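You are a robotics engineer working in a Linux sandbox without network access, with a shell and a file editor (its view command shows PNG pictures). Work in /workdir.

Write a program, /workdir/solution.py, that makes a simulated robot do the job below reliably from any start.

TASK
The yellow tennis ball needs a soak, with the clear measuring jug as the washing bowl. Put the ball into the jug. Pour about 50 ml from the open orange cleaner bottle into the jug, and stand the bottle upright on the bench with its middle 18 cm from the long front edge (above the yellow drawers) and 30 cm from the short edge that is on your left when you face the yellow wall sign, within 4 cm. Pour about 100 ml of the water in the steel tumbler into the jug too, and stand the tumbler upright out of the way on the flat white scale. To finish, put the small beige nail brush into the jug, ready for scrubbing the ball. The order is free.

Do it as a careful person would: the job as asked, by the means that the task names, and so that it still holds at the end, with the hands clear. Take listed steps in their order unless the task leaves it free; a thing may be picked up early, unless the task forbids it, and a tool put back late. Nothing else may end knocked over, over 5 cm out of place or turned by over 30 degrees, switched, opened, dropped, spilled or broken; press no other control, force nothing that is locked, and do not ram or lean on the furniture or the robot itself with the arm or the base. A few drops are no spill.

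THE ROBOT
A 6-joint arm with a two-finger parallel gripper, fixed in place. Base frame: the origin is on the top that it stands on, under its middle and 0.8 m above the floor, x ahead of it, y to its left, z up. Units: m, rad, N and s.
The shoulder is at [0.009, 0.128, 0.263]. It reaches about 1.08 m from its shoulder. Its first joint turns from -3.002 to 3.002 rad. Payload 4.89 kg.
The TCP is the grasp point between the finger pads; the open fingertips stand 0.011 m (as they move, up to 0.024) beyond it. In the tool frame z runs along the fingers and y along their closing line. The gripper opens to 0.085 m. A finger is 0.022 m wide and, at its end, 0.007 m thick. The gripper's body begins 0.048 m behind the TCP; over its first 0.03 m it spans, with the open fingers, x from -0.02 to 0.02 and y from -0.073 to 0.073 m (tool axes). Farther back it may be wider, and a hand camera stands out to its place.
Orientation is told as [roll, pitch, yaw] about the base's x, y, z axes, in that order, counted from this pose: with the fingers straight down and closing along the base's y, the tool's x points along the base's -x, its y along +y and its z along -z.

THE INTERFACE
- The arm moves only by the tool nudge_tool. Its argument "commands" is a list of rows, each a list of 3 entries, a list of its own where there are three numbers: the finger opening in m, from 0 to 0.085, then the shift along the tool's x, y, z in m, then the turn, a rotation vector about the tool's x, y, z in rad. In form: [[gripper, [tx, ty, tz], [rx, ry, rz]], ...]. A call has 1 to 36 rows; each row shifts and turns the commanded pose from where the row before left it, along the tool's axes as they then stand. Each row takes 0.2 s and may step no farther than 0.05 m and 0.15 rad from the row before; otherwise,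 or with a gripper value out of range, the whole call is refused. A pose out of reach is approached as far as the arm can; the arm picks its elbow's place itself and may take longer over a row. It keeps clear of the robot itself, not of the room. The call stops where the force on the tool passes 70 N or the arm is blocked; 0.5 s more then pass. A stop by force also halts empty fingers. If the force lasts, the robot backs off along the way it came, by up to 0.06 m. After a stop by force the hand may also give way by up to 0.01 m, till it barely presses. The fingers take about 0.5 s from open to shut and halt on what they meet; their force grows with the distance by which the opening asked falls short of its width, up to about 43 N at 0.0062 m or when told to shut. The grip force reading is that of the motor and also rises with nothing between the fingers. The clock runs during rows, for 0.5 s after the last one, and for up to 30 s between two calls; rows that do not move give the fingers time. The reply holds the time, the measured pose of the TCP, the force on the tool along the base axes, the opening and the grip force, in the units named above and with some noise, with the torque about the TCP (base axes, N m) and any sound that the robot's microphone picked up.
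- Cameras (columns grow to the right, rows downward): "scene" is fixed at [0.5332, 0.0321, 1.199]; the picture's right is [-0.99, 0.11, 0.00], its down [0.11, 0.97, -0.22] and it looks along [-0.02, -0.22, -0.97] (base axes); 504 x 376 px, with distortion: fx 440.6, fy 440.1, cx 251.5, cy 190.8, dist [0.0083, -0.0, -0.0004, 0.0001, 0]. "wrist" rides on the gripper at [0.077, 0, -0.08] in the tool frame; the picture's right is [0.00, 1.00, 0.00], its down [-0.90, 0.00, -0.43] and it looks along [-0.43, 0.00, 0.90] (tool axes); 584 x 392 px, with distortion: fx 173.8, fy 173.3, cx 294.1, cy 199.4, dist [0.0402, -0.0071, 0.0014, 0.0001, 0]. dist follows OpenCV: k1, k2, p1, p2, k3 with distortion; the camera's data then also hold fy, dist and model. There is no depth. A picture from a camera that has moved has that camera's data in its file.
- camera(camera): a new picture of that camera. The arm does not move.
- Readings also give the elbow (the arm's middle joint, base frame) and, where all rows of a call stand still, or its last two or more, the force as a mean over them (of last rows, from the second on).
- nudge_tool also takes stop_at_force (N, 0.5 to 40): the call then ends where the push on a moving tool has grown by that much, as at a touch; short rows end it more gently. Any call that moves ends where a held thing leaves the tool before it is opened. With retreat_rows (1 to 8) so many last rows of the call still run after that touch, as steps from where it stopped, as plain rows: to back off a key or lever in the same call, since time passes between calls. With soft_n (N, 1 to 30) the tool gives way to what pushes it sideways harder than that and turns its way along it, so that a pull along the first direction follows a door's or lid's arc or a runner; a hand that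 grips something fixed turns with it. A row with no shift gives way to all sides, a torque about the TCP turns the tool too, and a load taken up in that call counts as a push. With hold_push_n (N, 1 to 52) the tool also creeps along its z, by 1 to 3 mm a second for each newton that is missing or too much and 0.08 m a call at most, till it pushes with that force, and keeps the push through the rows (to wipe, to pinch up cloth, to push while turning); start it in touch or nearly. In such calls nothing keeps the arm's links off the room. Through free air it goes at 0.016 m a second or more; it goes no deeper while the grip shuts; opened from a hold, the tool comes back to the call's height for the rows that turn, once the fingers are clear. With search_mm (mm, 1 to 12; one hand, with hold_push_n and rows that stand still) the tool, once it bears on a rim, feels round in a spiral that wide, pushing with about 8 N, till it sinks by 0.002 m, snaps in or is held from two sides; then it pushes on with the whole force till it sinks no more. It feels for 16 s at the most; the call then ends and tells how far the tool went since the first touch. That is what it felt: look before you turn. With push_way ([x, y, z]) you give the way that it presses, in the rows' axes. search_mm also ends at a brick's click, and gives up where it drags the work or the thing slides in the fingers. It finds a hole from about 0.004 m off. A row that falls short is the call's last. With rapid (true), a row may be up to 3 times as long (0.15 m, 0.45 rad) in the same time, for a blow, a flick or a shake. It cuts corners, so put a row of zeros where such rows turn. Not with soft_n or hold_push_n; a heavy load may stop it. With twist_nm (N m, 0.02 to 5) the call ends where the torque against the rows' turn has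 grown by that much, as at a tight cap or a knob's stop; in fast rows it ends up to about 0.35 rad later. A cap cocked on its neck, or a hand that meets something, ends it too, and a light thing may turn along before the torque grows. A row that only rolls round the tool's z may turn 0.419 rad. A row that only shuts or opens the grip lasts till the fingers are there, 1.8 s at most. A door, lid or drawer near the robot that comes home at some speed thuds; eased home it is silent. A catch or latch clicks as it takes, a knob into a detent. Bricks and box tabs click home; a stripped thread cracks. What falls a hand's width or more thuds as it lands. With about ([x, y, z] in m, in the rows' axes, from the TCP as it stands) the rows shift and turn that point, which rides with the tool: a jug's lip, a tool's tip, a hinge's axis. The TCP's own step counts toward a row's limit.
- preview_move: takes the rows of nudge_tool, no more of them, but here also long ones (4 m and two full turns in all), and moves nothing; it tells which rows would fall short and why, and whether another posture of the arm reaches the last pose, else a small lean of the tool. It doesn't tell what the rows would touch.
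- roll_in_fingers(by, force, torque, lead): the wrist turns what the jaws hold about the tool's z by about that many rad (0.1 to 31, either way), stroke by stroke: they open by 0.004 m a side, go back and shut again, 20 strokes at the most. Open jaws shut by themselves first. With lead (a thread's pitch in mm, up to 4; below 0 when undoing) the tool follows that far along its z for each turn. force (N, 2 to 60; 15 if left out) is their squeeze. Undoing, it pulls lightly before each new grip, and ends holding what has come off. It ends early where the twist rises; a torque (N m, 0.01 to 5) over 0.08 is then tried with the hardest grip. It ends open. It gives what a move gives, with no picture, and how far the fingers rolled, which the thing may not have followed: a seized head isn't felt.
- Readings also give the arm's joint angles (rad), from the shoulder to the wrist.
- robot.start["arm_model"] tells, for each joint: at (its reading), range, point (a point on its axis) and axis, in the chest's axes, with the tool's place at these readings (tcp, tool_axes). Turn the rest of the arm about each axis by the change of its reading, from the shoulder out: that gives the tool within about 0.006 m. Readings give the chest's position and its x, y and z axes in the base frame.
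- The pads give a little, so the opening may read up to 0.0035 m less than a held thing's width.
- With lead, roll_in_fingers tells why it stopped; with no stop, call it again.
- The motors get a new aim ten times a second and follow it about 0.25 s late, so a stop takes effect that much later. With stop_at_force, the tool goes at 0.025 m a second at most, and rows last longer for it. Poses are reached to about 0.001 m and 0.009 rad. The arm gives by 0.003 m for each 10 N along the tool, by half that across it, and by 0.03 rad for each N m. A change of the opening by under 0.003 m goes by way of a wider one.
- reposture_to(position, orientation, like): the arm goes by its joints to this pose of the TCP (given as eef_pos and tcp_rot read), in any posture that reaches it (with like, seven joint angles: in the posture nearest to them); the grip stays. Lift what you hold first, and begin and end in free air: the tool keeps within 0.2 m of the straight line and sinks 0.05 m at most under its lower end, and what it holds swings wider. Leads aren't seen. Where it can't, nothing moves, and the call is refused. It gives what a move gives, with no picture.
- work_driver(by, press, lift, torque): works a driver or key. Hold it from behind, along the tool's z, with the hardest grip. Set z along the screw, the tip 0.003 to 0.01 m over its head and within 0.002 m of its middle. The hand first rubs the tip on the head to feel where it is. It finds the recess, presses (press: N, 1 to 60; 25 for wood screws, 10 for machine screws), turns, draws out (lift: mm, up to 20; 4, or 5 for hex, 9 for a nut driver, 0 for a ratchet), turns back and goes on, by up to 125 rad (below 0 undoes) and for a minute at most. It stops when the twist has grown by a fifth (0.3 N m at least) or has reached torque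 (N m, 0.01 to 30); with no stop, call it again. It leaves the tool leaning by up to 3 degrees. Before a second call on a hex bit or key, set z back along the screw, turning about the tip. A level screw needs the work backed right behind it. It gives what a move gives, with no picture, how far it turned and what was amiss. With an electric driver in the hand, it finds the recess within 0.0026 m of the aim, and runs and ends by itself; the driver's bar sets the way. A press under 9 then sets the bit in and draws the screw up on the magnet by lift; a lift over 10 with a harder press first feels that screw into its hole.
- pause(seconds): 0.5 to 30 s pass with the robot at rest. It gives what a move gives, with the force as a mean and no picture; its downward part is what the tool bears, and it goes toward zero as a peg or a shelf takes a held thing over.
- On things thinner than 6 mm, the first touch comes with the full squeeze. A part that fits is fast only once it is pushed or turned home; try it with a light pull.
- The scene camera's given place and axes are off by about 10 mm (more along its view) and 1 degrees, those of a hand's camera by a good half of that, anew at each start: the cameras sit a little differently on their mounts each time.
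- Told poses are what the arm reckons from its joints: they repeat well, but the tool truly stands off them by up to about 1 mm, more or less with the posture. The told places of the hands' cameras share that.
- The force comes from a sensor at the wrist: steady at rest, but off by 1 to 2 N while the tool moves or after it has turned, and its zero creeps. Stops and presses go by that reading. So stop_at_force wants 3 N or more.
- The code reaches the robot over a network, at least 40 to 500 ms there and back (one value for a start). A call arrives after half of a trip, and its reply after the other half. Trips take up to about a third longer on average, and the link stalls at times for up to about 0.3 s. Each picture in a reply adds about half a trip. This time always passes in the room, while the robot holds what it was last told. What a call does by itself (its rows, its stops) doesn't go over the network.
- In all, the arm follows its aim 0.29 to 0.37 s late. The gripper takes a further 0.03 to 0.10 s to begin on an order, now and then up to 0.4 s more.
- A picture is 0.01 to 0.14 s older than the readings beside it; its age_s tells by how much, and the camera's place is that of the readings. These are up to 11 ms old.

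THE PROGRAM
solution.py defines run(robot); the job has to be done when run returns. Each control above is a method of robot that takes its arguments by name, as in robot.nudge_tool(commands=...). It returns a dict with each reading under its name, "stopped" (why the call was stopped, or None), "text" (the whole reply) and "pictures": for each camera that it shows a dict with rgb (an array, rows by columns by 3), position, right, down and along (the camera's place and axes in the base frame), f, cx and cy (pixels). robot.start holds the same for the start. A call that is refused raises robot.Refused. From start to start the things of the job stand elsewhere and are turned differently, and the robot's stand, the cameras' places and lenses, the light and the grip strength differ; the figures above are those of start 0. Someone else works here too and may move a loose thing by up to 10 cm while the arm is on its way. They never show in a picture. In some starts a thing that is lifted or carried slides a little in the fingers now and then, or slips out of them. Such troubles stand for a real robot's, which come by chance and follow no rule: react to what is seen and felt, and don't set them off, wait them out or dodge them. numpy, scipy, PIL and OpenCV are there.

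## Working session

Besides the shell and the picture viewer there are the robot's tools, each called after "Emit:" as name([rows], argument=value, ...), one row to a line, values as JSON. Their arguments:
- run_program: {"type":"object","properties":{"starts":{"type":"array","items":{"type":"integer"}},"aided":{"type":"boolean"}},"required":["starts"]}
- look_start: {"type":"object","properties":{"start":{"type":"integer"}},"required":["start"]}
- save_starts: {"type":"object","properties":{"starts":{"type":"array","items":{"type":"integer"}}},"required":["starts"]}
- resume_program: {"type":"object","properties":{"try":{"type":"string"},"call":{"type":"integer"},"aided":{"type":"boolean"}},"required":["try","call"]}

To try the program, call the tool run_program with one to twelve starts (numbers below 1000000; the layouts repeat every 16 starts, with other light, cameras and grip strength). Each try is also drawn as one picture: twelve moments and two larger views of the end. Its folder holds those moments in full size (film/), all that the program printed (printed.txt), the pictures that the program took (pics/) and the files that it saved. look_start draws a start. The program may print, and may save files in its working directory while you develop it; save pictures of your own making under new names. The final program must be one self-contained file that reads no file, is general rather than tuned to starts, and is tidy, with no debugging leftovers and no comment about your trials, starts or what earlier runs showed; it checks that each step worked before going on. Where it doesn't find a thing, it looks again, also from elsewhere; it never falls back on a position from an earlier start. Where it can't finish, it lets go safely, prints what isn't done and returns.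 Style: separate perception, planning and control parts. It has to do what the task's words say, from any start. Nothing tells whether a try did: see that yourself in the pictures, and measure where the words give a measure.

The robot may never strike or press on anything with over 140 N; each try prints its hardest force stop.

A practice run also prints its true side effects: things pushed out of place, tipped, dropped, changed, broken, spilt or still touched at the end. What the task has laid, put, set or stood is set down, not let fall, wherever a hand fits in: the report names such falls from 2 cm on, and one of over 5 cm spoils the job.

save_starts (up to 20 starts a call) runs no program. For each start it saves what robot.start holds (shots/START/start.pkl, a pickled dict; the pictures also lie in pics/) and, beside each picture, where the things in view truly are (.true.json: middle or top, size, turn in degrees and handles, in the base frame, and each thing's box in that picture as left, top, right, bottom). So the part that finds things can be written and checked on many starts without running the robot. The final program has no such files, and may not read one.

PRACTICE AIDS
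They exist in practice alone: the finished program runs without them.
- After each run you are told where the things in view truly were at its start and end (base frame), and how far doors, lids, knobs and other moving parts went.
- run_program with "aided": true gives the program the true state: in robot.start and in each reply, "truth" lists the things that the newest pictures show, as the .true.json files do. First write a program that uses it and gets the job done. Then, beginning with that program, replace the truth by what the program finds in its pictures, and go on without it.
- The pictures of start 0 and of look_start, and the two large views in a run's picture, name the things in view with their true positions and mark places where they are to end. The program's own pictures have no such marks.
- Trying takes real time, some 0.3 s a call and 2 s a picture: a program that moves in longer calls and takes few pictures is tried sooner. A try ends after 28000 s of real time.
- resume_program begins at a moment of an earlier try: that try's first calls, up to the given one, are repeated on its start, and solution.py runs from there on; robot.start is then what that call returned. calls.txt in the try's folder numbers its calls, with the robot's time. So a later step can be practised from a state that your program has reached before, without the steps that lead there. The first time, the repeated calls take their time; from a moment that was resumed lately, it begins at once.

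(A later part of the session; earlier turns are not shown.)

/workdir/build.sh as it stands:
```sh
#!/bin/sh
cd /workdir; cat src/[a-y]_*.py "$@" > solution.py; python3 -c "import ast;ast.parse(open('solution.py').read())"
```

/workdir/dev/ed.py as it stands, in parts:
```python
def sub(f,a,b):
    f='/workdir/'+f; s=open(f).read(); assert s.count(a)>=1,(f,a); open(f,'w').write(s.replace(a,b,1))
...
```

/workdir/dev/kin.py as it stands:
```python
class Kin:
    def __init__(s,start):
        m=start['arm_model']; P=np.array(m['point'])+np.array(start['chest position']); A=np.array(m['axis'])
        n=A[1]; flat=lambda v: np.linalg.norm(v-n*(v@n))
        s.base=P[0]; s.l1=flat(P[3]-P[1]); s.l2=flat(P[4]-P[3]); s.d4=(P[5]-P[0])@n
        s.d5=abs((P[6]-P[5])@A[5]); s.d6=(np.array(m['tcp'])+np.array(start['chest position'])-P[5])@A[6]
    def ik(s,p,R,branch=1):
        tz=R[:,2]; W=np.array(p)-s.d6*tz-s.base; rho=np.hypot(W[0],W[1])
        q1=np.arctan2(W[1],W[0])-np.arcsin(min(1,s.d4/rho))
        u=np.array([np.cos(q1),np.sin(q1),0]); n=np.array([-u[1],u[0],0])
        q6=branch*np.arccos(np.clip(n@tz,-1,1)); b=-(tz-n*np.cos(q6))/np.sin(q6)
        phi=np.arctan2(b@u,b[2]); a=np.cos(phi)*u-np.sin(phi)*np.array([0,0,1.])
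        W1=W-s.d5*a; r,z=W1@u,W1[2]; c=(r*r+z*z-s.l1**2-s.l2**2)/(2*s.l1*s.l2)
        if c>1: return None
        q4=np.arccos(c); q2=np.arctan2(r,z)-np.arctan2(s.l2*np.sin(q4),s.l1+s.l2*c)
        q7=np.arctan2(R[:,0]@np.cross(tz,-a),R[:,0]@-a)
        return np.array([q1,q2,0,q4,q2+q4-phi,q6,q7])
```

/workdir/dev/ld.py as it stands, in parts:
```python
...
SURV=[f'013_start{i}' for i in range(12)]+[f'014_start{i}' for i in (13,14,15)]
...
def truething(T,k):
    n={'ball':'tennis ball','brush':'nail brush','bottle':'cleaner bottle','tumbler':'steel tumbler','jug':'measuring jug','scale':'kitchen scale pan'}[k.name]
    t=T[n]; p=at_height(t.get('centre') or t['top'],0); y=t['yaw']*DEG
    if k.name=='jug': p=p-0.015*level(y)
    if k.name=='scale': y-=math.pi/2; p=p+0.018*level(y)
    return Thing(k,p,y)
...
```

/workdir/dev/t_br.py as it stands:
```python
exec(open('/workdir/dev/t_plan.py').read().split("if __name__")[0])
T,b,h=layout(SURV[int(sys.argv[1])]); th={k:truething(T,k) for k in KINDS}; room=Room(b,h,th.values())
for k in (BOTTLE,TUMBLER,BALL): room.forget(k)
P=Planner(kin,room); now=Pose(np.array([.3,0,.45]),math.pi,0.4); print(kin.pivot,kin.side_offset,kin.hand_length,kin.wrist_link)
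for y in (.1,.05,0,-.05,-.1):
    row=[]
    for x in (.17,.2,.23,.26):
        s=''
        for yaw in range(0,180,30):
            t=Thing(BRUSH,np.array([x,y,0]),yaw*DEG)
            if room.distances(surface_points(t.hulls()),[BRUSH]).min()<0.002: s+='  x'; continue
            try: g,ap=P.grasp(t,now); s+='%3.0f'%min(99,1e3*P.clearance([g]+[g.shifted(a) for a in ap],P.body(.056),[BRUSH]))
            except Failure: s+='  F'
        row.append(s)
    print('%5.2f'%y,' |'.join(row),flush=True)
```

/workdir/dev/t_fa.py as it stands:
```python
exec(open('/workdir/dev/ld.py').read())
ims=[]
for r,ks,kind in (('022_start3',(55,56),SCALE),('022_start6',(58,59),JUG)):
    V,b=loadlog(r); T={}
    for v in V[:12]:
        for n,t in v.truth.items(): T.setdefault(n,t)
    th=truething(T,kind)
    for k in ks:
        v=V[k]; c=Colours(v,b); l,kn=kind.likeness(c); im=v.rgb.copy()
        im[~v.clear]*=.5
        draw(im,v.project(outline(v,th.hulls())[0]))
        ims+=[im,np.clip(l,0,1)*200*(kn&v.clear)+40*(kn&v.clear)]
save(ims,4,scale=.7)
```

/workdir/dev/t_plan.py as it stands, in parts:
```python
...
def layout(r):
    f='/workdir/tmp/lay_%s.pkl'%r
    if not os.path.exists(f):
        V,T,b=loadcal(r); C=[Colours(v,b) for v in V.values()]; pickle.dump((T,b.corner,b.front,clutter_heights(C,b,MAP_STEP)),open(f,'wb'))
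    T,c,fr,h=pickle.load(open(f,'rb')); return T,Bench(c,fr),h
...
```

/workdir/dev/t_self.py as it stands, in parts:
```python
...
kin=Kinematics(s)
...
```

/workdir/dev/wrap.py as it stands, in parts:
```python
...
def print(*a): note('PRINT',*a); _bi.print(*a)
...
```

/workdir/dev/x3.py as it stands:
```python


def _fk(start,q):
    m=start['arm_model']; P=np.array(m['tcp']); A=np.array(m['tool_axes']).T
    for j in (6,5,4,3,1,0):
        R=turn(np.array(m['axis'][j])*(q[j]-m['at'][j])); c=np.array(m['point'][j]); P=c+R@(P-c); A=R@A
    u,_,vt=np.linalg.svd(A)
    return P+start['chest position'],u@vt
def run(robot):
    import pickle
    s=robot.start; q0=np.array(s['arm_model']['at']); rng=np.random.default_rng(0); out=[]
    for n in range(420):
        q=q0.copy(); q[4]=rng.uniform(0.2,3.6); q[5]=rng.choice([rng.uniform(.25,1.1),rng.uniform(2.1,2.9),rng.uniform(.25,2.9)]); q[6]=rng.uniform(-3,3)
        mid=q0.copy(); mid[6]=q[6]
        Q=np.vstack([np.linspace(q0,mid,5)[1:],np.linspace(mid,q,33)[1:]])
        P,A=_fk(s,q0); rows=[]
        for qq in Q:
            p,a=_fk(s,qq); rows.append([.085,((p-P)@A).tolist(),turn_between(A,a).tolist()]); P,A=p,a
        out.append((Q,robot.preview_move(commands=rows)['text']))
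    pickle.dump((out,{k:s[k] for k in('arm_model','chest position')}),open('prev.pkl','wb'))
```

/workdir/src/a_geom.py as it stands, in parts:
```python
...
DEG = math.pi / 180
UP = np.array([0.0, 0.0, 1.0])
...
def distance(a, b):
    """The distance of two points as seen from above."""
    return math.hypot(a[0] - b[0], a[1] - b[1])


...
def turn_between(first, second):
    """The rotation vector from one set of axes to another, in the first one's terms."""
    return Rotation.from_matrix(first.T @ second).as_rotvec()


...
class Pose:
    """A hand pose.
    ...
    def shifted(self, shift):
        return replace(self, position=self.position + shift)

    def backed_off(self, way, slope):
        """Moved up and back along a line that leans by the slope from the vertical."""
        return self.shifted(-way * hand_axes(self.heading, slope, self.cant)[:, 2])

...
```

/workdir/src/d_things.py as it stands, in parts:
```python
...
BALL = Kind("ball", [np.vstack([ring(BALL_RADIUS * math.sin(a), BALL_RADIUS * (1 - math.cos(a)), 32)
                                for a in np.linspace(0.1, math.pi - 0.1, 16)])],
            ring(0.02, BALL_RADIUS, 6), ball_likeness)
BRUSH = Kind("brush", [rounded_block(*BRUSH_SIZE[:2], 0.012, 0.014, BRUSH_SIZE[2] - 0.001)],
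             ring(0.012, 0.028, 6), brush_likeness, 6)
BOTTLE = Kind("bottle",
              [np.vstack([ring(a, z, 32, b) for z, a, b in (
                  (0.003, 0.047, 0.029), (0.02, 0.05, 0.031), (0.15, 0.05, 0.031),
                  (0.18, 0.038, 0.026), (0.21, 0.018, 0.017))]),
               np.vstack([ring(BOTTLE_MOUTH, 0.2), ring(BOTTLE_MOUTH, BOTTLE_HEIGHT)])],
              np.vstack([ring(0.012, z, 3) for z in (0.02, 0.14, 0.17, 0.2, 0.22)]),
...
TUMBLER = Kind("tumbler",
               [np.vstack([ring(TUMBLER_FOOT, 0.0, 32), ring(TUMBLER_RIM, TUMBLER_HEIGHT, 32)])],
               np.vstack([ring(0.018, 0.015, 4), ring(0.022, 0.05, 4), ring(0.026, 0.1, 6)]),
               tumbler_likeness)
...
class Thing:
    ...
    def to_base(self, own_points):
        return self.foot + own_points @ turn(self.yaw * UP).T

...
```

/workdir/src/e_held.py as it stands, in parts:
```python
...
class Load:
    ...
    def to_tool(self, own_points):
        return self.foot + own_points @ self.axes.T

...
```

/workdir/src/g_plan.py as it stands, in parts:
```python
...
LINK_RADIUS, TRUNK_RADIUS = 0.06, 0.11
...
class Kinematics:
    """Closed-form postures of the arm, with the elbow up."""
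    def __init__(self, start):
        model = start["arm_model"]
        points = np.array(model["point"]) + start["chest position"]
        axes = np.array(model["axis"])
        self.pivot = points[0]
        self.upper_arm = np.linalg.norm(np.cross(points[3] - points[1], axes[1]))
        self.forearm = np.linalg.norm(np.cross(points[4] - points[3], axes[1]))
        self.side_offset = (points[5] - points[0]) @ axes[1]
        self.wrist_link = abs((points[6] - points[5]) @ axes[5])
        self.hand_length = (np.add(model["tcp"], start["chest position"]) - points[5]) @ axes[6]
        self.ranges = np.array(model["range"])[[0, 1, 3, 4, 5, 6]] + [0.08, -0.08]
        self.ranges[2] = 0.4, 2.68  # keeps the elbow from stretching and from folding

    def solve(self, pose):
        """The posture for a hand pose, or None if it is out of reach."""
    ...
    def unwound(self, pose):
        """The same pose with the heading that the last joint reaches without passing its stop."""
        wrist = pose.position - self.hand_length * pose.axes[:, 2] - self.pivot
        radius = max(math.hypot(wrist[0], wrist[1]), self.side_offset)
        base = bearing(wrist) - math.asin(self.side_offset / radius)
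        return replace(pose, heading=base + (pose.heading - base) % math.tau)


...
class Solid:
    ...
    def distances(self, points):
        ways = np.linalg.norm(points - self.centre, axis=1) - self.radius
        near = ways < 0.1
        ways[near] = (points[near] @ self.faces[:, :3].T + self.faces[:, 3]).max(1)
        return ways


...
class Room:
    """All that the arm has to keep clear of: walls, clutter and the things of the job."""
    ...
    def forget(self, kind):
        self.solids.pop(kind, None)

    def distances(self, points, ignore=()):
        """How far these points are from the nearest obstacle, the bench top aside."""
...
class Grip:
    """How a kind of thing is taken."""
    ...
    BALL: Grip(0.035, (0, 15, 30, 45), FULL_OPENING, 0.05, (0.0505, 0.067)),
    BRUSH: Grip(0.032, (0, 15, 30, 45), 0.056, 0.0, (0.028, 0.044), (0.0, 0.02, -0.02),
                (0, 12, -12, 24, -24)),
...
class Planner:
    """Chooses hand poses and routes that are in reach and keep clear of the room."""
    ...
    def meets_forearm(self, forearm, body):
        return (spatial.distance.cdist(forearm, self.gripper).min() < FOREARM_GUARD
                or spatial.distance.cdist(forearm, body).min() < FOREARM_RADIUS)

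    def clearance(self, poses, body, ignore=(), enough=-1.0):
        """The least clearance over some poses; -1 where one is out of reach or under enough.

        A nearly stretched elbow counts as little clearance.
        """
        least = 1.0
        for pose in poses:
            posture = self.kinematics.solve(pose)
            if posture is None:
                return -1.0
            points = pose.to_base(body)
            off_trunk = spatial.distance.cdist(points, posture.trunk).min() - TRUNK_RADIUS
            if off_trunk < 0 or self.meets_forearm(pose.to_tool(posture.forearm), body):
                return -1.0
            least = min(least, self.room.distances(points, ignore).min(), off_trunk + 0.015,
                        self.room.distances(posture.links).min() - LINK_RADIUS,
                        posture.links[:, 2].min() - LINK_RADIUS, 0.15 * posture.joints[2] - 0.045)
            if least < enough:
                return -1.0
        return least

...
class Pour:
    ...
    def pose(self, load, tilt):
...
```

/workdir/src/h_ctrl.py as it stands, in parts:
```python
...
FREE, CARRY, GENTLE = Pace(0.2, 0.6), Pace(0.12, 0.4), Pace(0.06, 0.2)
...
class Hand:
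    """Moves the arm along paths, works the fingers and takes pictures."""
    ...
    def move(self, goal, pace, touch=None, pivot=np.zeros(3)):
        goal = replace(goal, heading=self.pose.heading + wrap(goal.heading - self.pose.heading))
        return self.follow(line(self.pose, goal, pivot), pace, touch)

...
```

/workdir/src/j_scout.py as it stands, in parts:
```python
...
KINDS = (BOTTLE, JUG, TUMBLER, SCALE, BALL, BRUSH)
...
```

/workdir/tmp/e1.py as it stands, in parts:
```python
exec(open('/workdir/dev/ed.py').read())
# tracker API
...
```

```bash
cd /workdir; cat src/d_things.py src/e_held.py
```

```text
# ======================================================================================
# Perception: the things of the job
# ======================================================================================

BALL_RADIUS = 0.033
BRUSH_SIZE = (0.095, 0.036, 0.034)
SCALE_SIZE = (0.22, 0.17, 0.018)
SCALE_PAN = np.array([-0.015, 0.0, SCALE_SIZE[2]])  # the middle of the part that weighs
BOTTLE_NECK, BOTTLE_HEIGHT, BOTTLE_LIP, BOTTLE_MOUTH = 0.217, 0.233, 0.248, 0.0165
TUMBLER_HEIGHT, TUMBLER_FOOT, TUMBLER_RIM = 0.106, 0.026, 0.0348
JUG_HEIGHT, JUG_FOOT, JUG_RIM = 0.145, 0.048, 0.06
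JUG_HANDLE = np.array([[0.072, 0, 0.128], [0.084, 0, 0.126], [0.094, 0, 0.116], [0.096, 0, 0.1],
                       [0.095, 0, 0.085], [0.094, 0, 0.07], [0.092, 0, 0.055], [0.09, 0, 0.04]])
TALLEST_CLUTTER = 0.3


def ramp(values, low, high):
    """0 up to low and 1 from high on; falling where high is the smaller one."""
    return np.clip((values - low) / (high - low), 0, 1)


def band(values, low, high, soft):
    return ramp(values, low - soft, low) * ramp(values, high + soft, high)


def rounded_block(length, width, corner, bottom, top):
    circle = ring(corner, 0.0, 16)
    outline = circle + np.sign(circle.round(9)) * [length / 2 - corner, width / 2 - corner, 0]
    return np.vstack([outline + bottom * UP, outline + top * UP])


def ball_likeness(c):
    return band(c.hue, 58, 72, 5) * ramp(c.saturation, 0.2, 0.75) * ramp(c.value, 0.3, 0.5), True


def brush_likeness(c):
    tone = band(c.hue, 29, 36, 4) * ramp(c.saturation, 0.12, 0.42) * ramp(c.saturation, 0.7, 0.55)
    return tone * ramp(c.value, 0.4, 0.8), True


def bottle_likeness(c):
    return ramp(c.hue, 34, 29) * ramp(c.saturation, 0.25, 0.8) * ramp(c.value, 0.06, 0.12), True


def tumbler_likeness(c):
    olive = ramp(c.green_tint, 0.005, 0.025) * ramp(c.saturation * c.value, 0.2, 0.12)
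    return olive * ramp(c.value, 0.85, 0.55), c.over_bench


def jug_likeness(c):
    bare = ndimage.binary_erosion(c.bare_bench(), iterations=2)
    return np.clip(c.green_tint / 0.013, -0.5, 1.5), bare


def filled_jug_likeness(c):
    """Counts a blue pool as part of the jug, which is safe where no other blue thing is near."""
    blue = ndimage.binary_dilation(cleaner_likeness(c)[0] > 0.5)
    known = ndimage.binary_erosion(ndimage.binary_closing(c.bare_bench() | blue), iterations=2)
    return np.where(blue, 1.0, jug_likeness(c)[0]), known


def scale_likeness(c):
    white = ramp(c.value, 1.0, 1.3) * ramp(c.saturation, 0.25, 0.15)
    return ndimage.grey_closing(white, 15), True


def cleaner_likeness(c):
    return band(c.hue, 195, 245, 10) * ramp(c.saturation, 0.1, 0.25), True


@dataclass(frozen=True, eq=False)
class Kind:
    """What a thing looks like. Its own axes stand on the bench, with x along its length."""
    name: str
    hulls: list  # convex bodies that make up the outline
    core: np.ndarray  # points that are inside it however it is turned
    likeness: object  # Colours -> (how much each pixel looks like it, where that can be told)
    turns: int = 0  # the turns to start a search from; none for a round thing
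    faintest: float = 0.25  # the least match that it gives in a single picture


BALL = Kind("ball", [np.vstack([ring(BALL_RADIUS * math.sin(a), BALL_RADIUS * (1 - math.cos(a)), 32)
                                for a in np.linspace(0.1, math.pi - 0.1, 16)])],
            ring(0.02, BALL_RADIUS, 6), ball_likeness)
BRUSH = Kind("brush", [rounded_block(*BRUSH_SIZE[:2], 0.012, 0.014, BRUSH_SIZE[2] - 0.001)],
             ring(0.012, 0.028, 6), brush_likeness, 6)
BOTTLE = Kind("bottle",
              [np.vstack([ring(a, z, 32, b) for z, a, b in (
                  (0.003, 0.047, 0.029), (0.02, 0.05, 0.031), (0.15, 0.05, 0.031),
                  (0.18, 0.038, 0.026), (0.21, 0.018, 0.017))]),
               np.vstack([ring(BOTTLE_MOUTH, 0.2), ring(BOTTLE_MOUTH, BOTTLE_HEIGHT)])],
              np.vstack([ring(0.012, z, 3) for z in (0.02, 0.14, 0.17, 0.2, 0.22)]),
              bottle_likeness, 4)
TUMBLER = Kind("tumbler",
               [np.vstack([ring(TUMBLER_FOOT, 0.0, 32), ring(TUMBLER_RIM, TUMBLER_HEIGHT, 32)])],
               np.vstack([ring(0.018, 0.015, 4), ring(0.022, 0.05, 4), ring(0.026, 0.1, 6)]),
               tumbler_likeness)
JUG = Kind("jug", [np.vstack([ring(JUG_FOOT, 0.0, 40), ring(JUG_RIM, JUG_HEIGHT, 40)])],
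           np.vstack([ring(0.035, 0.01, 6), ring(0.04, 0.07, 6), ring(0.048, 0.135, 8)]),
           jug_likeness, faintest=0.13)
SCALE = Kind("scale", [rounded_block(*SCALE_SIZE[:2], 0.015, 0.008, SCALE_SIZE[2])],
             np.vstack([ring(0.035, SCALE_SIZE[2], 6), ring(0.07, SCALE_SIZE[2], 12)]),
             scale_likeness, 6, faintest=0.13)


@dataclass(frozen=True)
class Thing:
    """A thing where it stands.

    The match is the contrast along its outline, or None where too little of that is in sight.
    """
    kind: Kind
    foot: np.ndarray
    yaw: float = 0.0
    match: float = None

    def to_base(self, own_points):
        return self.foot + own_points @ turn(self.yaw * UP).T

    def to_own(self, points):
        return (points - self.foot) @ turn(self.yaw * UP)

    def hulls(self):
        return [self.to_base(hull) for hull in self.kind.hulls]


def outline(view, hulls):
    """The points that draw the bodies' outline in a view, and its outward normals in pixels."""
    spacing = np.clip(view.depth(np.vstack(hulls)).mean() / 70, 0.002, 0.005)
    polygons, points, normals = [], [], []
    for hull in hulls:
        pixels = view.project(hull).astype(np.float32)
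        order = cv2.convexHull(pixels, returnPoints=False)[:, 0]
        corners = hull[np.append(order, order[0])]
        way = np.append(0, np.cumsum(np.linalg.norm(np.diff(corners, axis=0), axis=1)))
        stations = np.arange(0, way[-1], spacing)
        line = np.column_stack([np.interp(stations, way, corners[:, i]) for i in range(3)])
        tangent = view.project(np.roll(line, -1, 0)) - view.project(np.roll(line, 1, 0))
        tangent /= np.linalg.norm(tangent, axis=1, keepdims=True) + 1e-9
        polygons.append(pixels[order])
        points.append(line)
        normals.append(tangent[:, ::-1] * [1, -1])
    points, normals = np.vstack(points), np.vstack(normals)
    if len(hulls) > 1:
        outside = [all(cv2.pointPolygonTest(p, tuple(pixel), False) < 0 for p in polygons)
                   for pixel in view.project(points) + 1.5 * normals]
        points, normals = points[outside], normals[outside]
    return points, normals


class Finder:
    """Finds one kind of thing in a set of views by fitting its outline to them."""

    def __init__(self, kind, colours, other_likeness=None):
        self.kind = kind
        self.views = [c.view for c in colours]
        self.images = []
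        for c in colours:
            likeness, known = (other_likeness or kind.likeness)(c)
            self.images.append(np.dstack([likeness, known & c.view.clear]).astype(np.float32))

    def search(self, cells, count=4):
        """The best match among the spots where the colours of all views agree most."""
        votes = np.zeros(cells.shape[:2])
        weights = np.zeros(cells.shape[:2])
        for view, image in zip(self.views, self.images):
            likeness, known = np.moveaxis(view.sample(image, cells[:, :, None] + self.kind.core),
                                          -1, 0)
            votes += (np.minimum(likeness, 1) * known).mean(-1)
            weights += known.mean(-1)
        votes = ndimage.gaussian_filter(votes / (weights + 0.15 * len(self.views)), 0.8)
        peaks = np.argwhere(votes == ndimage.maximum_filter(votes, 7))
        peaks = sorted(map(tuple, peaks), key=lambda peak: -votes[peak])[:count]
        found = []
        for peak in (p for p in peaks if votes[p] >= 0.5 * votes[peaks[0]]):
            yaws = np.arange(max(self.kind.turns, 1)) * math.pi / max(self.kind.turns, 1)
            reach = max(0.024, 0.5 * self.kind.hulls[0][:, 0].max())
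            rough = [self.fit(Thing(self.kind, cells[peak], yaw), reach) for yaw in yaws]
            found.append(self.refine(max(rough, key=lambda thing: thing.match or 0)))
        return max(found, key=lambda thing: thing.match or 0)

    def refine(self, thing):
        for reach in (0.016, 0.008, 0.004):
            thing = self.fit(thing, reach)
        return thing

    def fit(self, thing, reach):
        """Moves a thing by about this reach at most, to where its outline has most contrast."""
        half, side = 12, 4
        offsets = np.arange(-half - side, half + side + 1) * reach / half
        kernel = np.concatenate([-np.ones(side), [0], np.ones(side)]) / side
        contrasts, slopes, counted = [], [], 0.0
        for view, image in zip(self.views, self.images):
            if view.depth(np.vstack(thing.hulls())).min() < 0.01:
                continue
            points, normals = outline(view, thing.hulls())
            pixels = view.project(points)
            scale = np.maximum(view.focal[0] / view.depth(points), 2.0 * half / side / reach)
            across = (offsets * scale[:, None])[..., None] * normals[:, None]
            likeness, known = np.moveaxis(sample_pixels(image, pixels[:, None] + across), -1, 0)
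            usable = ndimage.minimum_filter1d(known, len(kernel))[:, side:-side] > 0.99
            contrasts.append(ndimage.convolve1d(likeness, kernel)[:, side:-side] * usable)
            counted += usable[:, half].sum()
            moves = [[1, 0, 0], [0, 1, 0]]
            if self.kind.turns:
                moves.append(np.cross(UP, points - thing.foot) / 0.05)
            slopes.append(np.column_stack([
                ((view.project(points + 1e-4 * np.array(move)) - pixels) * normals).sum(1)
                for move in moves]) * (half / 1e-4 / scale[:, None]))
        if counted < 20:
            return replace(thing, match=None)
        contrasts, slopes = np.vstack(contrasts), np.vstack(slopes)
        rows = np.arange(len(slopes))

        def mismatch(move):
            return -ndimage.map_coordinates(contrasts, [rows, half + slopes @ move], order=1).sum()

        count = slopes.shape[1]
        simplex = np.vstack([np.zeros(count), 0.4 * np.eye(count)]) - 0.1
        best = optimize.minimize(mismatch, np.zeros(count), method="Nelder-Mead", options={
            "initial_simplex": simplex, "xatol": 0.01, "fatol": 1.0})
        x, y, spin = np.append(best.x, 0)[:3] * reach
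        return Thing(self.kind, thing.foot + [x, y, 0], thing.yaw + spin / 0.05,
                     -best.fun / (counted + 10))


def handle_heading(jug, colours):
    """Which way the jug's handle points: where its tint shows outside the body's outline."""
    headings = np.arange(0, 360, 5) * DEG
    points = np.array([jug.foot + level(h) * JUG_HANDLE[:, :1] + UP * JUG_HANDLE[:, 2:]
                       for h in headings])
    votes, weights = np.zeros(len(headings)), np.zeros(len(headings))
    for c in colours:
        likeness, known = jug_likeness(c)
        known = (known & c.view.clear).astype(np.uint8)
        body = cv2.convexHull(c.view.project(jug.hulls()[0]).round().astype(np.int32))
        cv2.fillConvexPoly(known, body, 0)
        seen = c.view.sample(ndimage.minimum_filter(known, 3), points)
        votes += (c.view.sample(likeness, points) * seen).sum(1)
        weights += seen.sum(1)
    return headings[np.argmax(votes / (weights + 10))]


def display_heading(scale, colours):
    """Which way the scale's display points: toward its darker end."""
    patch = grid((0.07, -0.04), (0.1, 0.04), 0.005).reshape(-1, 3) + SCALE_SIZE[2] * UP

    def whiteness(yaw):
        points = replace(scale, yaw=yaw).to_base(patch)
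        values = np.concatenate([c.view.sample(c.value, points)[c.view.sees(points)]
                                 for c in colours])
        return values.sum() / (len(values) + 1)
    return min(scale.yaw, scale.yaw + math.pi, key=whiteness)


def find_thing(kind, colours, cells):
    """The best match for a kind of thing that stands on one of these cells."""
    thing = Finder(kind, colours).search(cells)
    if kind is JUG:
        return replace(thing, yaw=handle_heading(thing, colours))
    if kind is SCALE:
        return replace(thing, yaw=display_heading(thing, colours))
    return thing


def area_in_jug(jug, colours, likeness, z):
    """The area that looks like something through the jug's mouth, taken at a height."""
    view = colours.view
    step = 0.002
    points = jug.foot + grid((-JUG_RIM, -JUG_RIM), (JUG_RIM, JUG_RIM), step) + z * UP
    inside = np.linalg.norm((points - jug.foot)[..., :2], axis=-1) < JUG_RIM - 0.006
    return (view.sample(likeness(colours)[0] * view.clear, points[inside]) > 0.4).sum() * step ** 2


def carve(views, backdrops, cells, step):
    """The height on each cell up to which the views do not look past whatever stands there."""
    heights = np.zeros(cells.shape[:2])
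    standing = np.ones(cells.shape[:2], bool)
    for z in np.arange(step / 2, TALLEST_CLUTTER, step):
        points = cells[standing] + z * UP
        past = sum(view.sample(backdrop, points) for view, backdrop in zip(views, backdrops))
        standing[standing] = past < np.maximum(1.5, 0.22 * sum(v.sees(points) for v in views))
        heights[standing] = z + step / 2
        if not standing.any():
            break
    return heights


def clutter_heights(colours, bench, step):
    """A height map of all that stands on the bench.

    Outlines alone put a tent over a flat thing. Such a thing is known by hiding none of the
    bench around it, and then counts as a low backdrop.
    """
    cells = bench.cells(step)
    views = [c.view for c in colours]
    plain = [c.view.clear & (c.saturation < 0.2) & (c.value > 0.42) for c in colours]
    plain = [ndimage.minimum_filter(ndimage.binary_opening(p, iterations=3), 2) for p in plain]
    in_sight = np.array([view.sees(cells) for view in views])
    bare = np.array([view.sample(p, cells) > 0.5 for view, p in zip(views, plain)])
    hidden = (in_sight & ~bare).sum(0) / np.maximum(in_sight.sum(0), 1)
    patches, count = ndimage.label(hidden > 0.7)
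    flat = np.zeros(hidden.shape, bool)
    for patch in (patches == label for label in range(1, count + 1)):
        way = ndimage.distance_transform_edt(~patch) * step
        if patch.sum() * step ** 2 > 0.02 and hidden[(way > 0.01) & (way < 0.02)].mean() < 0.15:
            flat |= way < 0.01
    for view, backdrop in zip(views, plain):
        spots = view.on_plane(view.all_pixels())
        index = np.dstack([bench.from_front(spots), bench.from_left(spots)]) / step
        backdrop |= view.clear & (sample_pixels(flat, index) > 0.5)
    heights = carve(views, [p.astype(np.float32) for p in plain], cells, step)
    return np.maximum(ndimage.grey_opening(heights, 2), 0.025 * flat)


# ======================================================================================
# Perception: what the hand holds, and the liquids
# ======================================================================================

NEAREST_SIGHT = 0.018  # the camera does not show what is nearer


@dataclass(frozen=True)
class Load:
    """A held thing: its foot and its axes in the tool frame."""
    kind: Kind
    foot: np.ndarray
    axes: np.ndarray
    slack: float = 0.0  # how much farther down it may have slid unseen

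    @classmethod
    def taken(cls, thing, pose):
        """A thing as it lies between the shut fingers, which centre it and turn it their way."""
        pose = replace(pose, cant=0.0)
        foot = pose.to_tool(thing.foot) * [1, 0, 1]
        return cls(thing.kind, foot, pose.axes.T @ turn(pose.heading * UP))

    @property
    def upright_lean(self):
        """The lean of the hand at which the thing stands upright."""
        return math.atan2(self.axes[0, 2], -self.axes[2, 2])

    def to_tool(self, own_points):
        return self.foot + own_points @ self.axes.T

    @property
    def grasp_point(self):
        """In the thing's own axes."""
        return -self.foot @ self.axes

    def moved(self, shift, pitch=0.0, roll=0.0, pivot=np.zeros(3)):
        """Shifted in the fingers along its own axes, and turned about a point of the tool."""
        rotation = turn([roll, pitch, 0.0])
        return Load(self.kind, pivot + rotation @ (self.foot + self.axes @ shift - pivot),
                    rotation @ self.axes)

    def out_of_sight(self):
        """At worst it now hangs by its very top."""
        top = np.vstack(self.kind.hulls)[:, 2].max()
        return replace(self, slack=max(top - self.grasp_point[2], 0) + 0.01)

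    def up(self, hand_axes_):
        """The room's vertical in the thing's own axes."""
        return (hand_axes_ @ self.axes)[2]

    def tilt(self, hand_axes_):
        return math.acos(np.clip(self.up(hand_axes_)[2], -1, 1))

    def hulls(self):
        return [self.to_tool(hull - drop * UP) for hull in self.kind.hulls
                for drop in {0.0, self.slack}]

    def standing(self, place, heading):
        """The hand pose that stands the thing on a place."""
        return Pose.putting(self.foot, place, heading, self.upright_lean)


def snap(view, curve, edges, start, spread, windows):
    """Fits a curve, given as points by curve(values), to the edges in a picture.

    edges(pixels) tells the edge strength along rows of pixels that cross the curve outward.
    The values are kept near their start by their spread. The search narrows by the windows,
    in pixels. Gives the values and the share of the visible curve that lies on an edge.
    """
    values = np.array(start, float)
    beside_palm = view.uncovered(hand_hulls(view.opening)[-1:], 2)
    for window in windows:
        pixels = view.project(curve(values))
        tangents = np.gradient(pixels, axis=0)
        normals = tangents[:, ::-1] * [1, -1] / (np.linalg.norm(tangents, axis=1)[:, None] + 1e-9)
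        normals *= np.sign(((pixels - pixels.mean(0)) * normals).sum())
        offsets = np.arange(-window - 3, window + 3.1, 0.5)
        across = pixels[:, None] + offsets[:, None] * normals[:, None]
        visible = ndimage.minimum_filter1d(sample_pixels(beside_palm, across), 9) > 0.99
        visible &= view.depth(curve(values))[:, None] > NEAREST_SIGHT
        strength = edges(across) * visible * (np.abs(offsets) <= window)
        best = np.clip((strength / (1 + (offsets / window) ** 2)).argmax(1), 1, len(offsets) - 2)
        before, peak, after = (strength[np.arange(len(best)), best + k] for k in (-1, 0, 1))
        found = offsets[best] + np.clip(
            0.25 * (before - after) / np.minimum(before - 2 * peak + after, -1e-9), -0.5, 0.5)
        weights = np.clip(peak, 0, 1)

        def misses(trial):
            return ((view.project(curve(trial)) - pixels) * normals).sum(1) - found

        def misfit(trial):
            tolerance = max(0.5, window / 6)
            miss = misses(trial) / tolerance
            robust = np.sign(miss) * np.sqrt(weights * np.log1p(miss ** 2))
            return np.append(robust, (trial - start) / spread)

        values = optimize.least_squares(misfit, values, x_scale=spread, max_nfev=30).x
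    on_edge = (np.abs(misses(values)) < 1.2) & (weights > 0.25)
    return values, on_edge.sum() / (visible[:, len(offsets) // 2].sum() + 5)


def falling_edges(image, usual):
    """Edge strength as the outward drop of an image, as a share of the usual drop."""
    def edges(across):
        return -ndimage.gaussian_filter1d(sample_pixels(image, across), 2, axis=1, order=1) / usual
    return edges


def mouth_edges(view, far):
    """Edge strength as the end of the orange on the far rows, and as any change on the others."""
    rgb = cv2.GaussianBlur(view.rgb, (0, 0), 0.8)

    def edges(across):
        colours = sample_pixels(rgb, across)
        orange = np.percentile(colours[..., 0] - colours[..., 1], 75, axis=1).clip(15, None)
        slope = ndimage.gaussian_filter1d(colours, 1.5, axis=1, order=1) / orange[:, None, None]
        beyond = np.roll(colours, -6, axis=1) + 3
        ends = (slope[..., 1] - slope[..., 0]) * ramp(beyond[..., 1] / beyond[..., 0], 0.62, 0.75)
        return np.where(far[:, None], ends, np.linalg.norm(slope, axis=-1)) / 0.06
    return edges


def fit_rim(view, load, rim, edges, spread, windows, pivot=np.zeros(3)):
    """A held vessel moved so that its rim lies on the picture's edges, and how much of it does.

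    The spread tells how freely it shifts along its three axes, pitches and rolls.
    """
    def moved(values):
        change = values * spread
        return load.moved(change[:3], *change[3:], pivot)

    values, share = snap(view, lambda values: view.from_tool(moved(values).to_tool(rim)), edges,
                         np.zeros(5), np.ones(5), windows)
    return moved(values), share


def bottle_in_hand(view, load, standing):
    """The held bottle as the rim of its mouth shows it, and its weight; None if not seen.

    While it stands it is upright, and only its place between the flat pads is open. After that
    it can slide down and swing about them.
    """
    rim = ring(BOTTLE_MOUTH, BOTTLE_HEIGHT, 120)
    edges = mouth_edges(view, rim[:, 0] > -0.3 * BOTTLE_MOUTH)
    spread = (0.004, 0.003, 0.004, 0, 0) if standing else (0, 0.002, 0.004, 0.05, 0)
    pads = -0.005 * load.axes[:, 2]  # the middle of where they bear
    best, top = fit_rim(view, load, rim, edges, spread, (4, 2), pads)
    for slide, sag in product((0, 0.008, 0.02, 0.035), (0,) if standing else (0, 7, 14, 21, -7)):
        if top > 0.66:
            break
        found, share = fit_rim(view, load.moved(-slide * UP, sag * DEG, 0, pads), rim, edges,
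                               spread, (30, 14, 6, 3), pads)
        if share > top + 0.08:
            best, top = found, share
    return (best, bottle_weight(view, best)) if top > 0.45 else (None, None)


def bottle_weight(view, load):
    """The weight in g of the nearly level bottle, or None if its blue cleaner does not show.

    Through the mouth the camera sees how far the cleaner has run up the bottle's shoulder.
    """
    off_axis = np.arange(0.04, 0.017, -0.0001)
    shoulder = np.column_stack([off_axis, np.zeros_like(off_axis), 0.2473 - off_axis / 0.541])
    camera = ((view.position - view.hand_position) @ view.hand_axes - load.foot) @ load.axes
    for z in (BOTTLE_HEIGHT, BOTTLE_NECK):  # the line of sight has to pass both ends of the neck
        passing = camera + (shoulder - camera) * (camera[2] - z) / (camera[2] - shoulder[:, 2:])
        shoulder = shoulder[np.linalg.norm(passing[:, :2], axis=1) < BOTTLE_MOUTH - 0.001]
    past = load.tilt(view.hand_axes) / DEG - 84
    slant = math.atan2(-camera[0], camera[2] - BOTTLE_NECK)
    if len(shoulder) < 30 or not -5 < past < 3 or slant < 28 * DEG:
        return None
    strips = shoulder + np.array([[[0, y, 0]] for y in (-0.0015, 0, 0.0015)])
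    red, _, blue = view.sample(cv2.GaussianBlur(view.rgb, (0, 0), 0.7),
                               view.from_tool(load.to_tool(strips))).mean(0).T
    shallow = np.argmax(red > blue) - 8
    if not 0 < shallow < len(red) - 20 or blue[:shallow].mean() < 1.2 * red[:shallow].mean():
        return None
    tip = shallow + ndimage.gaussian_filter1d(blue, 3, order=1)[shallow:shallow + 26].argmin()
    return 320 - 19.3 * past - (17.4 - 0.3 * past) * (1000 * shoulder[tip, 0] - 28)


def tumbler_bore(z):
    return 0.0248 + 0.095 * z


def water_under(height, tilt):
    """The ml that the tilted tumbler holds under a surface which meets its axis at a height."""
    z = np.linspace(0.004, TUMBLER_HEIGHT, 200)
    chord = np.clip((height - z) / max(math.tan(tilt), 1e-6) / tumbler_bore(z), -1, 1)
    wet = math.pi / 2 + np.arcsin(chord) + chord * np.sqrt(1 - chord ** 2)
    return 1.02e6 * (wet * tumbler_bore(z) ** 2).mean() * np.ptp(z)


def tumbler_in_hand(view, load, standing):
    """The held tumbler, and the ml of water in it; None for what is not seen.

    Its rim gives its place, and the level waterline gives its lean.
    """
    rim = np.roll(ring(TUMBLER_RIM, TUMBLER_HEIGHT, 120), 27, 0)[:55]  # not before the fingers
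    light = np.log(cv2.GaussianBlur(view.rgb.mean(-1), (0, 0), 0.7) + 10)
    edges = falling_edges(-light, 0.05)
    best, top = None, 0.5
    for down, out in product((0, 0.012, 0.024), (0, 0.012, -0.012, 0.024)):
        found, share = fit_rim(view, load.moved(np.array([out, 0, -down])), rim, edges,
                               (0.003, 0.002, 0.004, 0, 0), (14, 8, 4, 2))
        share -= 3 * np.linalg.norm(found.foot - load.foot)
        if share > top:
            best, top = found, share
        if top > 0.8:
            break
    if standing or best is None or best.tilt(view.hand_axes) > 42 * DEG:
        return best, None
    return fit_waterline(view, best, falling_edges(light, 0.04))


def fit_waterline(view, load, edges):
    """The tumbler turned about its rim so that its waterline fits, and the ml under that line."""
    def leaning(values):
        return load.moved(np.zeros(3), *values[1:], load.to_tool(TUMBLER_HEIGHT * UP))

    def waterline(values):
        up, circle = leaning(values).up(view.hand_axes), ring(1, 0, 72)
        rise = circle @ up / up[2]
        z = (values[0] - tumbler_bore(0) * rise) / (1 + (tumbler_bore(1) - tumbler_bore(0)) * rise)
        z = np.clip(z, 0.004, TUMBLER_HEIGHT)[:, None]
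        return view.from_tool(leaning(values).to_tool(circle * tumbler_bore(z) + z * UP))

    for pitch, window in ((0, 5), (0, 12), (0.15, 10), (-0.15, 10)):
        fits = [snap(view, waterline, edges, np.array([height, pitch, 0]),
                     np.array([0.01, 0.05, 0.04]), (window, 3, 2))
                for height in np.arange(0.025, 0.09, 0.012)]
        values, share = max(fits, key=lambda fit: fit[1] * (fit[0][0] > 0.018))
        if share > 0.82:
            return leaning(values), water_under(values[0], leaning(values).tilt(view.hand_axes))
    return load, None
```

```bash
cd /workdir; cat > dev/t_br3.py <<'E'
exec(open('/workdir/dev/t_plan.py').read().split("if __name__")[0])
T,b,h=layout(SURV[14]); th={k:truething(T,k) for k in KINDS}; room=Room(b,h,th.values())
for k in (BOTTLE,TUMBLER,BALL): room.forget(k)
P=Planner(kin,room); kin.ranges[2]=0.4,2.86
body=P.body(.056)
def why(pose):
    po=kin.solve(pose)
    if po is None: return 'IK'
    pts=pose.to_base(body)
    tr=spatial.distance.cdist(pts,po.trunk).min()-TRUNK_RADIUS
    fa=P.meets_forearm(pose.to_tool(po.forearm),body)
    return 'tr%.0f %s rm%.0f ln%.0f el%.2f sh%.2f'%(tr*1e3,'FA' if fa else '',room.distances(pts,[BRUSH]).min()*1e3,(room.distances(po.links).min()-LINK_RADIUS)*1e3,po.joints[2],po.joints[1])
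foot=np.array([.232,-.028,0]); yaw=-95*DEG
for hd,s in ((yaw,-1),(yaw+math.pi,1)):
  for lean in (0,15,30,45):
    for cant in (24,30,36):
        p=kin.unwound(Pose(foot+.037*UP,hd,lean*DEG,s*cant*DEG))
        print(round(hd/DEG),lean,cant,[why(q) for q in (p,p.backed_off(.14,lean*DEG/3),p.shifted(.17*UP))])
E
python3 dev/t_br3.py; grep -n "2\.6\|2\.7\|elbow" dev/e*.py dev/x*.py dev/kin.py dev/t_self.py dev/t_fa.py | head -20
```

```text
-95 0 24 ['tr19  rm29 ln42 el2.79 sh0.19', 'tr71  rm101 ln140 el2.49 sh-0.21', 'tr17  rm89 ln124 el2.53 sh-0.52']
-95 0 30 ['tr22  rm29 ln49 el2.72 sh0.24', 'tr91  rm100 ln115 el2.41 sh-0.07', 'tr23  rm93 ln130 el2.49 sh-0.41']
-95 0 36 ['tr22  rm28 ln42 el2.64 sh0.29', 'tr106  rm83 ln92 el2.33 sh0.06', 'tr23  rm96 ln136 el2.45 sh-0.30']
-95 15 24 ['tr18  rm55 ln43 el2.80 sh0.27', 'tr76  rm101 ln145 el2.51 sh-0.18', 'tr19  rm87 ln125 el2.56 sh-0.49']
-95 15 30 ['tr22  rm58 ln48 el2.72 sh0.29', 'tr92  rm100 ln149 el2.42 sh-0.05', 'tr23  rm91 ln131 el2.51 sh-0.39']
-95 15 36 ['tr21  rm58 ln45 el2.65 sh0.33', 'tr104  rm99 ln130 el2.34 sh0.07', 'tr22  rm95 ln137 el2.47 sh-0.29']
-95 30 24 ['tr16  rm55 ln44 el2.77 sh0.39', 'tr76  rm101 ln148 el2.50 sh-0.09', 'tr17  rm87 ln120 el2.58 sh-0.42']
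-95 30 30 ['tr20  rm59 ln47 el2.71 sh0.39', 'tr91  rm100 ln163 el2.42 sh0.02', 'tr21  rm90 ln126 el2.53 sh-0.33']
-95 30 36 ['tr22  rm59 ln46 el2.65 sh0.41', 'tr103  rm101 ln133 el2.35 sh0.13', 'tr22  rm94 ln131 el2.49 sh-0.25']
-95 45 24 ['tr15  rm53 ln41 el2.73 sh0.53', 'tr75  rm101 ln144 el2.48 sh0.04', 'tr14  rm88 ln110 el2.59 sh-0.30']
-95 45 30 ['tr18  rm57 ln45 el2.68 sh0.52', 'tr90  rm102 ln158 el2.41 sh0.12', 'tr18  rm91 ln115 el2.55 sh-0.23']
-95 45 36 ['tr21  rm59 ln44 el2.62 sh0.52', 'tr102  rm101 ln142 el2.34 sh0.21', 'tr22  rm95 ln119 el2.51 sh-0.17']
85 0 24 ['tr19  rm56 ln42 el2.79 sh0.19', 'tr71  rm100 ln140 el2.49 sh-0.21', 'tr7  rm89 ln124 el2.53 sh-0.52']
85 0 30 ['tr22  rm60 ln49 el2.72 sh0.24', 'tr91  rm100 ln115 el2.41 sh-0.07', 'tr20  rm93 ln130 el2.49 sh-0.41']
85 0 36 ['tr22  rm60 ln42 el2.64 sh0.29', 'tr106  rm100 ln92 el2.33 sh0.06', 'tr23  rm96 ln136 el2.45 sh-0.30']
85 15 24 ['tr20  rm54 ln43 el2.76 sh0.19', 'tr58  rm100 ln118 el2.46 sh-0.18', 'tr-2  rm87 ln117 el2.51 sh-0.48']
85 15 30 ['tr23  rm59 ln44 el2.69 sh0.24', 'tr79  rm93 ln90 el2.39 sh-0.04', 'tr7  rm91 ln123 el2.47 sh-0.37']
85 15 36 ['tr22  rm59 ln45 el2.62 sh0.30', 'tr99  rm78 ln62 el2.31 sh0.08', 'tr14  rm95 ln129 el2.43 sh-0.28']
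85 30 24 ['tr21  rm36 ln8 el2.70 sh0.25', 'tr50  rm80 ln94 el2.42 sh-0.08', 'tr-18  rm87 ln104 el2.48 sh-0.38']
85 30 30 ['tr22  rm36 ln10 el2.64 sh0.30', 'tr70  rm70 ln79 el2.35 sh0.03', 'tr-14  rm90 ln110 el2.45 sh-0.30']
85 30 36 ['tr21  rm37 ln13 el2.58 sh0.36', 'tr90  rm51 ln51 el2.28 sh0.14', 'tr-10  rm94 ln115 el2.41 sh-0.21']
85 45 24 ['tr20  rm6 ln-39 el2.63 sh0.38', 'tr47  rm53 ln58 el2.37 sh0.05', 'tr-38  rm86 ln86 el2.46 sh-0.25']
85 45 30 ['tr22  rm5 ln-35 el2.58 sh0.42', 'tr64  rm55 ln59 el2.31 sh0.14', 'tr-34  rm85 ln88 el2.44 sh-0.18']
85 45 36 ['tr22  rm5 ln-29 el2.54 sh0.45', 'tr80  rm36 ln43 el2.25 sh0.23', 'tr-31  rm84 ln85 el2.41 sh-0.12']
```

```bash
cd /workdir; cat > dev/x8.py <<'E'


def run(robot):
    kin = Kinematics(robot.start); kin.ranges[2] = 0.4, 2.86
    hand = Hand(robot, kin)
    hand.move(Pose(np.array([0.4, 0.05, 0.3]), hand.pose.heading, 0.0), FREE)
    def pv(poses):
        rows, position, axes = [], hand.position, hand.axes
        for pose in poses:
            rows.append([0.056, ((pose.position - position) @ axes).tolist(), turn_between(axes, pose.axes).tolist()])
            position, axes = pose.position, pose.axes
        return robot.preview_move(commands=rows)["text"].replace("\n", " | ")[:260]
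    for hd, s in ((265, -1), (85, 1)):
        for lean in (0, 30):
            for x, cant in ((0.232, 24), (0.232, 30), (0.21, 30), (0.19, 36), (0.27, 12), (0.3, 0), (0.32, 0)):
                p = Pose(np.array([x, -0.028, 0.037]), hd * DEG, lean * DEG, s * cant * DEG)
                po = kin.solve(p)
                if po is None: continue
                a = replace(p, position=np.array([0.4, 0.0, 0.25]))
                print(hd, lean, x, cant, "el %.2f" % po.joints[2], pv([a, p.backed_off(0.14, 0), p.backed_off(0.05, 0), p]))
E
./build.sh dev/x8.py
```

```text
(no output)
```

Emit:
run_program(starts=[15], aided=true)

```text
start 15: the program ran to its end; ended at 6 s after 27 calls; force stops 0; side effects: none; picture: runs/029_start15/film.png
truly, at the start (base frame, m): tennis ball middle [0.523, 0.054, 0.033], turned -21.0 degrees; measuring jug middle [0.72, -0.035, 0.073], turned 90.0 degrees; cleaner bottle middle [0.559, -0.079, 0.124], turned -125.0 degrees; cleaning bench top top [0.53, -0.24, 0.0], turned 90.0 degrees; steel tumbler middle [0.437, -0.066, 0.053], turned 178.0 degrees; kitchen scale pan top [0.35, -0.518, 0.018], turned -180.0 degrees; nail brush middle [0.243, -0.023, 0.017], turned -114.0 degrees; short five kilo dumbbell middle [0.47, -0.26, 0.073], turned -180.0 degrees
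truly, at the end (base frame, m): tennis ball middle [0.523, 0.054, 0.033], turned -21.0 degrees; measuring jug middle [0.72, -0.035, 0.073], turned 90.0 degrees; cleaner bottle middle [0.559, -0.079, 0.124], turned -125.0 degrees; cleaning bench top top [0.53, -0.24, 0.0], turned 90.0 degrees; steel tumbler middle [0.437, -0.066, 0.053], turned 178.0 degrees; kitchen scale pan top [0.35, -0.518, 0.018], turned -180.0 degrees; nail brush middle [0.243, -0.023, 0.017], turned -114.0 degrees; short five kilo dumbbell middle [0.47, -0.26, 0.073], turned -180.0 degrees; short two and a half kilo dumbbell middle [0.23, -0.26, 0.059], turned -180.0 degrees
hort by 0.02 m and 0.0 rad; no clear posture reaches the last pose from here; it does with the tool turned by [-0.384, 0.349, 0.07] rad about the base axes)
265 30 0.27 12 el 2.79 would fall short: row 4 (row 4: the arm would meet the robot's body; short by 0.009 m and 0.0 rad; no clear posture reaches the last pose from here; it does with the tool turned by [0.0, -0.227, 0.122] rad about the base axes)
265 30 0.3 0 el 2.82 would fall short: row 3, 4 (row 3: the arm would meet the robot's body; short by 0.041 m and 0.0 rad; no clear posture reaches the last pose from here; it does with the tool turned by [-0.017, -0.227, 0.14] rad about the base axes)
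265 30 0.32 0 el 2.77 every row is in reach
85 0 0.232 24 el 2.79 would fall short: row 4 (row 4: the arm would meet the robot's body; short by 0.008 m and 0.0 rad; no clear posture reaches the last pose from here; it does with the tool turned by [0.017, 0.262, 0.0] rad about the base axes)
85 0 0.232 30 el 2.72 every row is in reach
85 0 0.21 30 el 2.78 every row is in reach
85 0 0.19 36 el 2.77 would fall short: row 4 (row 4: the arm would meet the robot's body; short by 0.016 m and 0.0 rad; no clear posture reaches the last pose from here; it does with the tool turned by [0.052, 0.524, 0.0] rad about the base axes)
85 0 0.27 12 el 2.83 would fall short: row 4 (row 4: the arm would meet the robot's body; short by 0.04 m and 0.0 rad; no clear posture reaches the last pose from here; it does with the tool turned by [0.017, 0.262, 0.0] rad about the base axes)
85 0 0.32 0 el 2.84 would fall short: row 3, 4 (row 3: the arm would meet the robot's body; short by 0.021 m and 0.0 rad; no clear posture reaches the last pose from here; it does with the tool turned by [0.017, 0.262, 0.0] rad about the base axes)
85 30 0.232 24 el 2.70 every row is in reach
85 30 0.232 30 el 2.64 every row is in reach
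85 30 0.21 30 el 2.70 every row is in reach
85 30 0.19 36 el 2.69 would fall short: row 4 (row 4: the arm would meet the robot's body; short by 0.019 m and 0.0 rad; no clear posture reaches the last pose from here; it does with the tool turned by [0.192, 0.436, 0.209] rad about the base axes)
85 30 0.27 12 el 2.73 every row is in reach
85 30 0.3 0 el 2.78 would fall short: row 4 (row 4: the arm would meet the robot's body; short by 0.011 m and 0.0 rad; no clear posture reaches the last pose from here; it does with the tool turned by [0.017, 0.227, 0.122] rad about the base axes)
85 30 0.32 0 el 2.73 every row is in reach
```

```bash
cd /workdir; cat dev/ed.py; python3 - <<'E'
exec(open('dev/ed.py').read())
sub('src/g_plan.py',"self.ranges[2] = 0.4, 2.68  #","self.ranges[2] = 0.4, 2.73  #")
sub('src/g_plan.py',"""                        posture.links[:, 2].min() - LINK_RADIUS, 0.15 * posture.joints[2] - 0.045)
""","""                        posture.links[:, 2].min() - LINK_RADIUS,
                        0.15 * (posture.joints[2] - 0.3), 0.5 * (2.74 - posture.joints[2]))
""")
sub('src/g_plan.py',"A nearly stretched elbow counts as little clearance.","An elbow that is nearly stretched or folded counts as little clearance.")
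sub('src/g_plan.py',"BRUSH: Grip(0.032, (0, 15, 30, 45), 0.056, 0.0, (0.028, 0.044), (0.0, 0.02, -0.02),","BRUSH: Grip(0.032, (0, 15, 30, 45, 58), 0.056, 0.0, (0.028, 0.046), (0.0, 0.02, -0.02),")
E
sed -i 's/range(0,180,30)/range(0,180,15)/' dev/t_br.py; time python3 dev/t_br.py 14
```

```text
def sub(f,a,b):
    f='/workdir/'+f; s=open(f).read(); assert s.count(a)>=1,(f,a); open(f,'w').write(s.replace(a,b,1))
def between(f,a,b,new):
    f='/workdir/'+f; s=open(f).read(); i=s.index(a); j=s.index(b,i) if b else len(s); open(f,'w').write(s[:i]+new+s[j:])
[0.06   0.     0.2633] 0.13400336000000002 0.2420315300000001 0.09997502999999999
 0.10   x  x  x  x  8  4 -6  F  F  x  x  x | 53 58 50 43 35 28 21 16  4  F 44 49 | 67 69 44 39 52 44 42 46 26 42 69 53 | 73 75 74 74 57 74 61 38 46 39 53 80
 0.05   x  x  x  x  F  F  F  F  F  x  x  x | 43 53 50 41 32 19 18  F  F  F 20 34 | 49 63 56 48 43 40 31 35 46 47 53 56 | 76 58 51 75 71 55 48 40 44 51 52 65
 0.00   x  x  x  x  F  F  F  F  F  x  x  x | 47 39 30 22 16  F  F  F  F 20 28 39 | 43 47 40 35 40 36 34  F 20 31 36 51 | 49 43 69 65 49 46 47 35 57 59 42 52
-0.05   x  x  x  x  F  F  F  F  F  x  x  x | 36 36 28 20 17  F  F  F  F 20 22 31 | 37 45 42 41 38 38 15 21 29 43 36 35 | 40 39 53 48 40 37 43 45 44 37 37 34
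-0.10   x  x  x  x  F  F  F  F  F  x  x  x | -1 13 15 20 19  F  F  F  F -7  0 -1 |  8 14 18 23 33 17  9 10 11 11  5 -3 | 10 15 19 23 31 40 30 35 27 17  5  5
real	0m36.084s
user	0m34.270s
sys	0m0.283s
```

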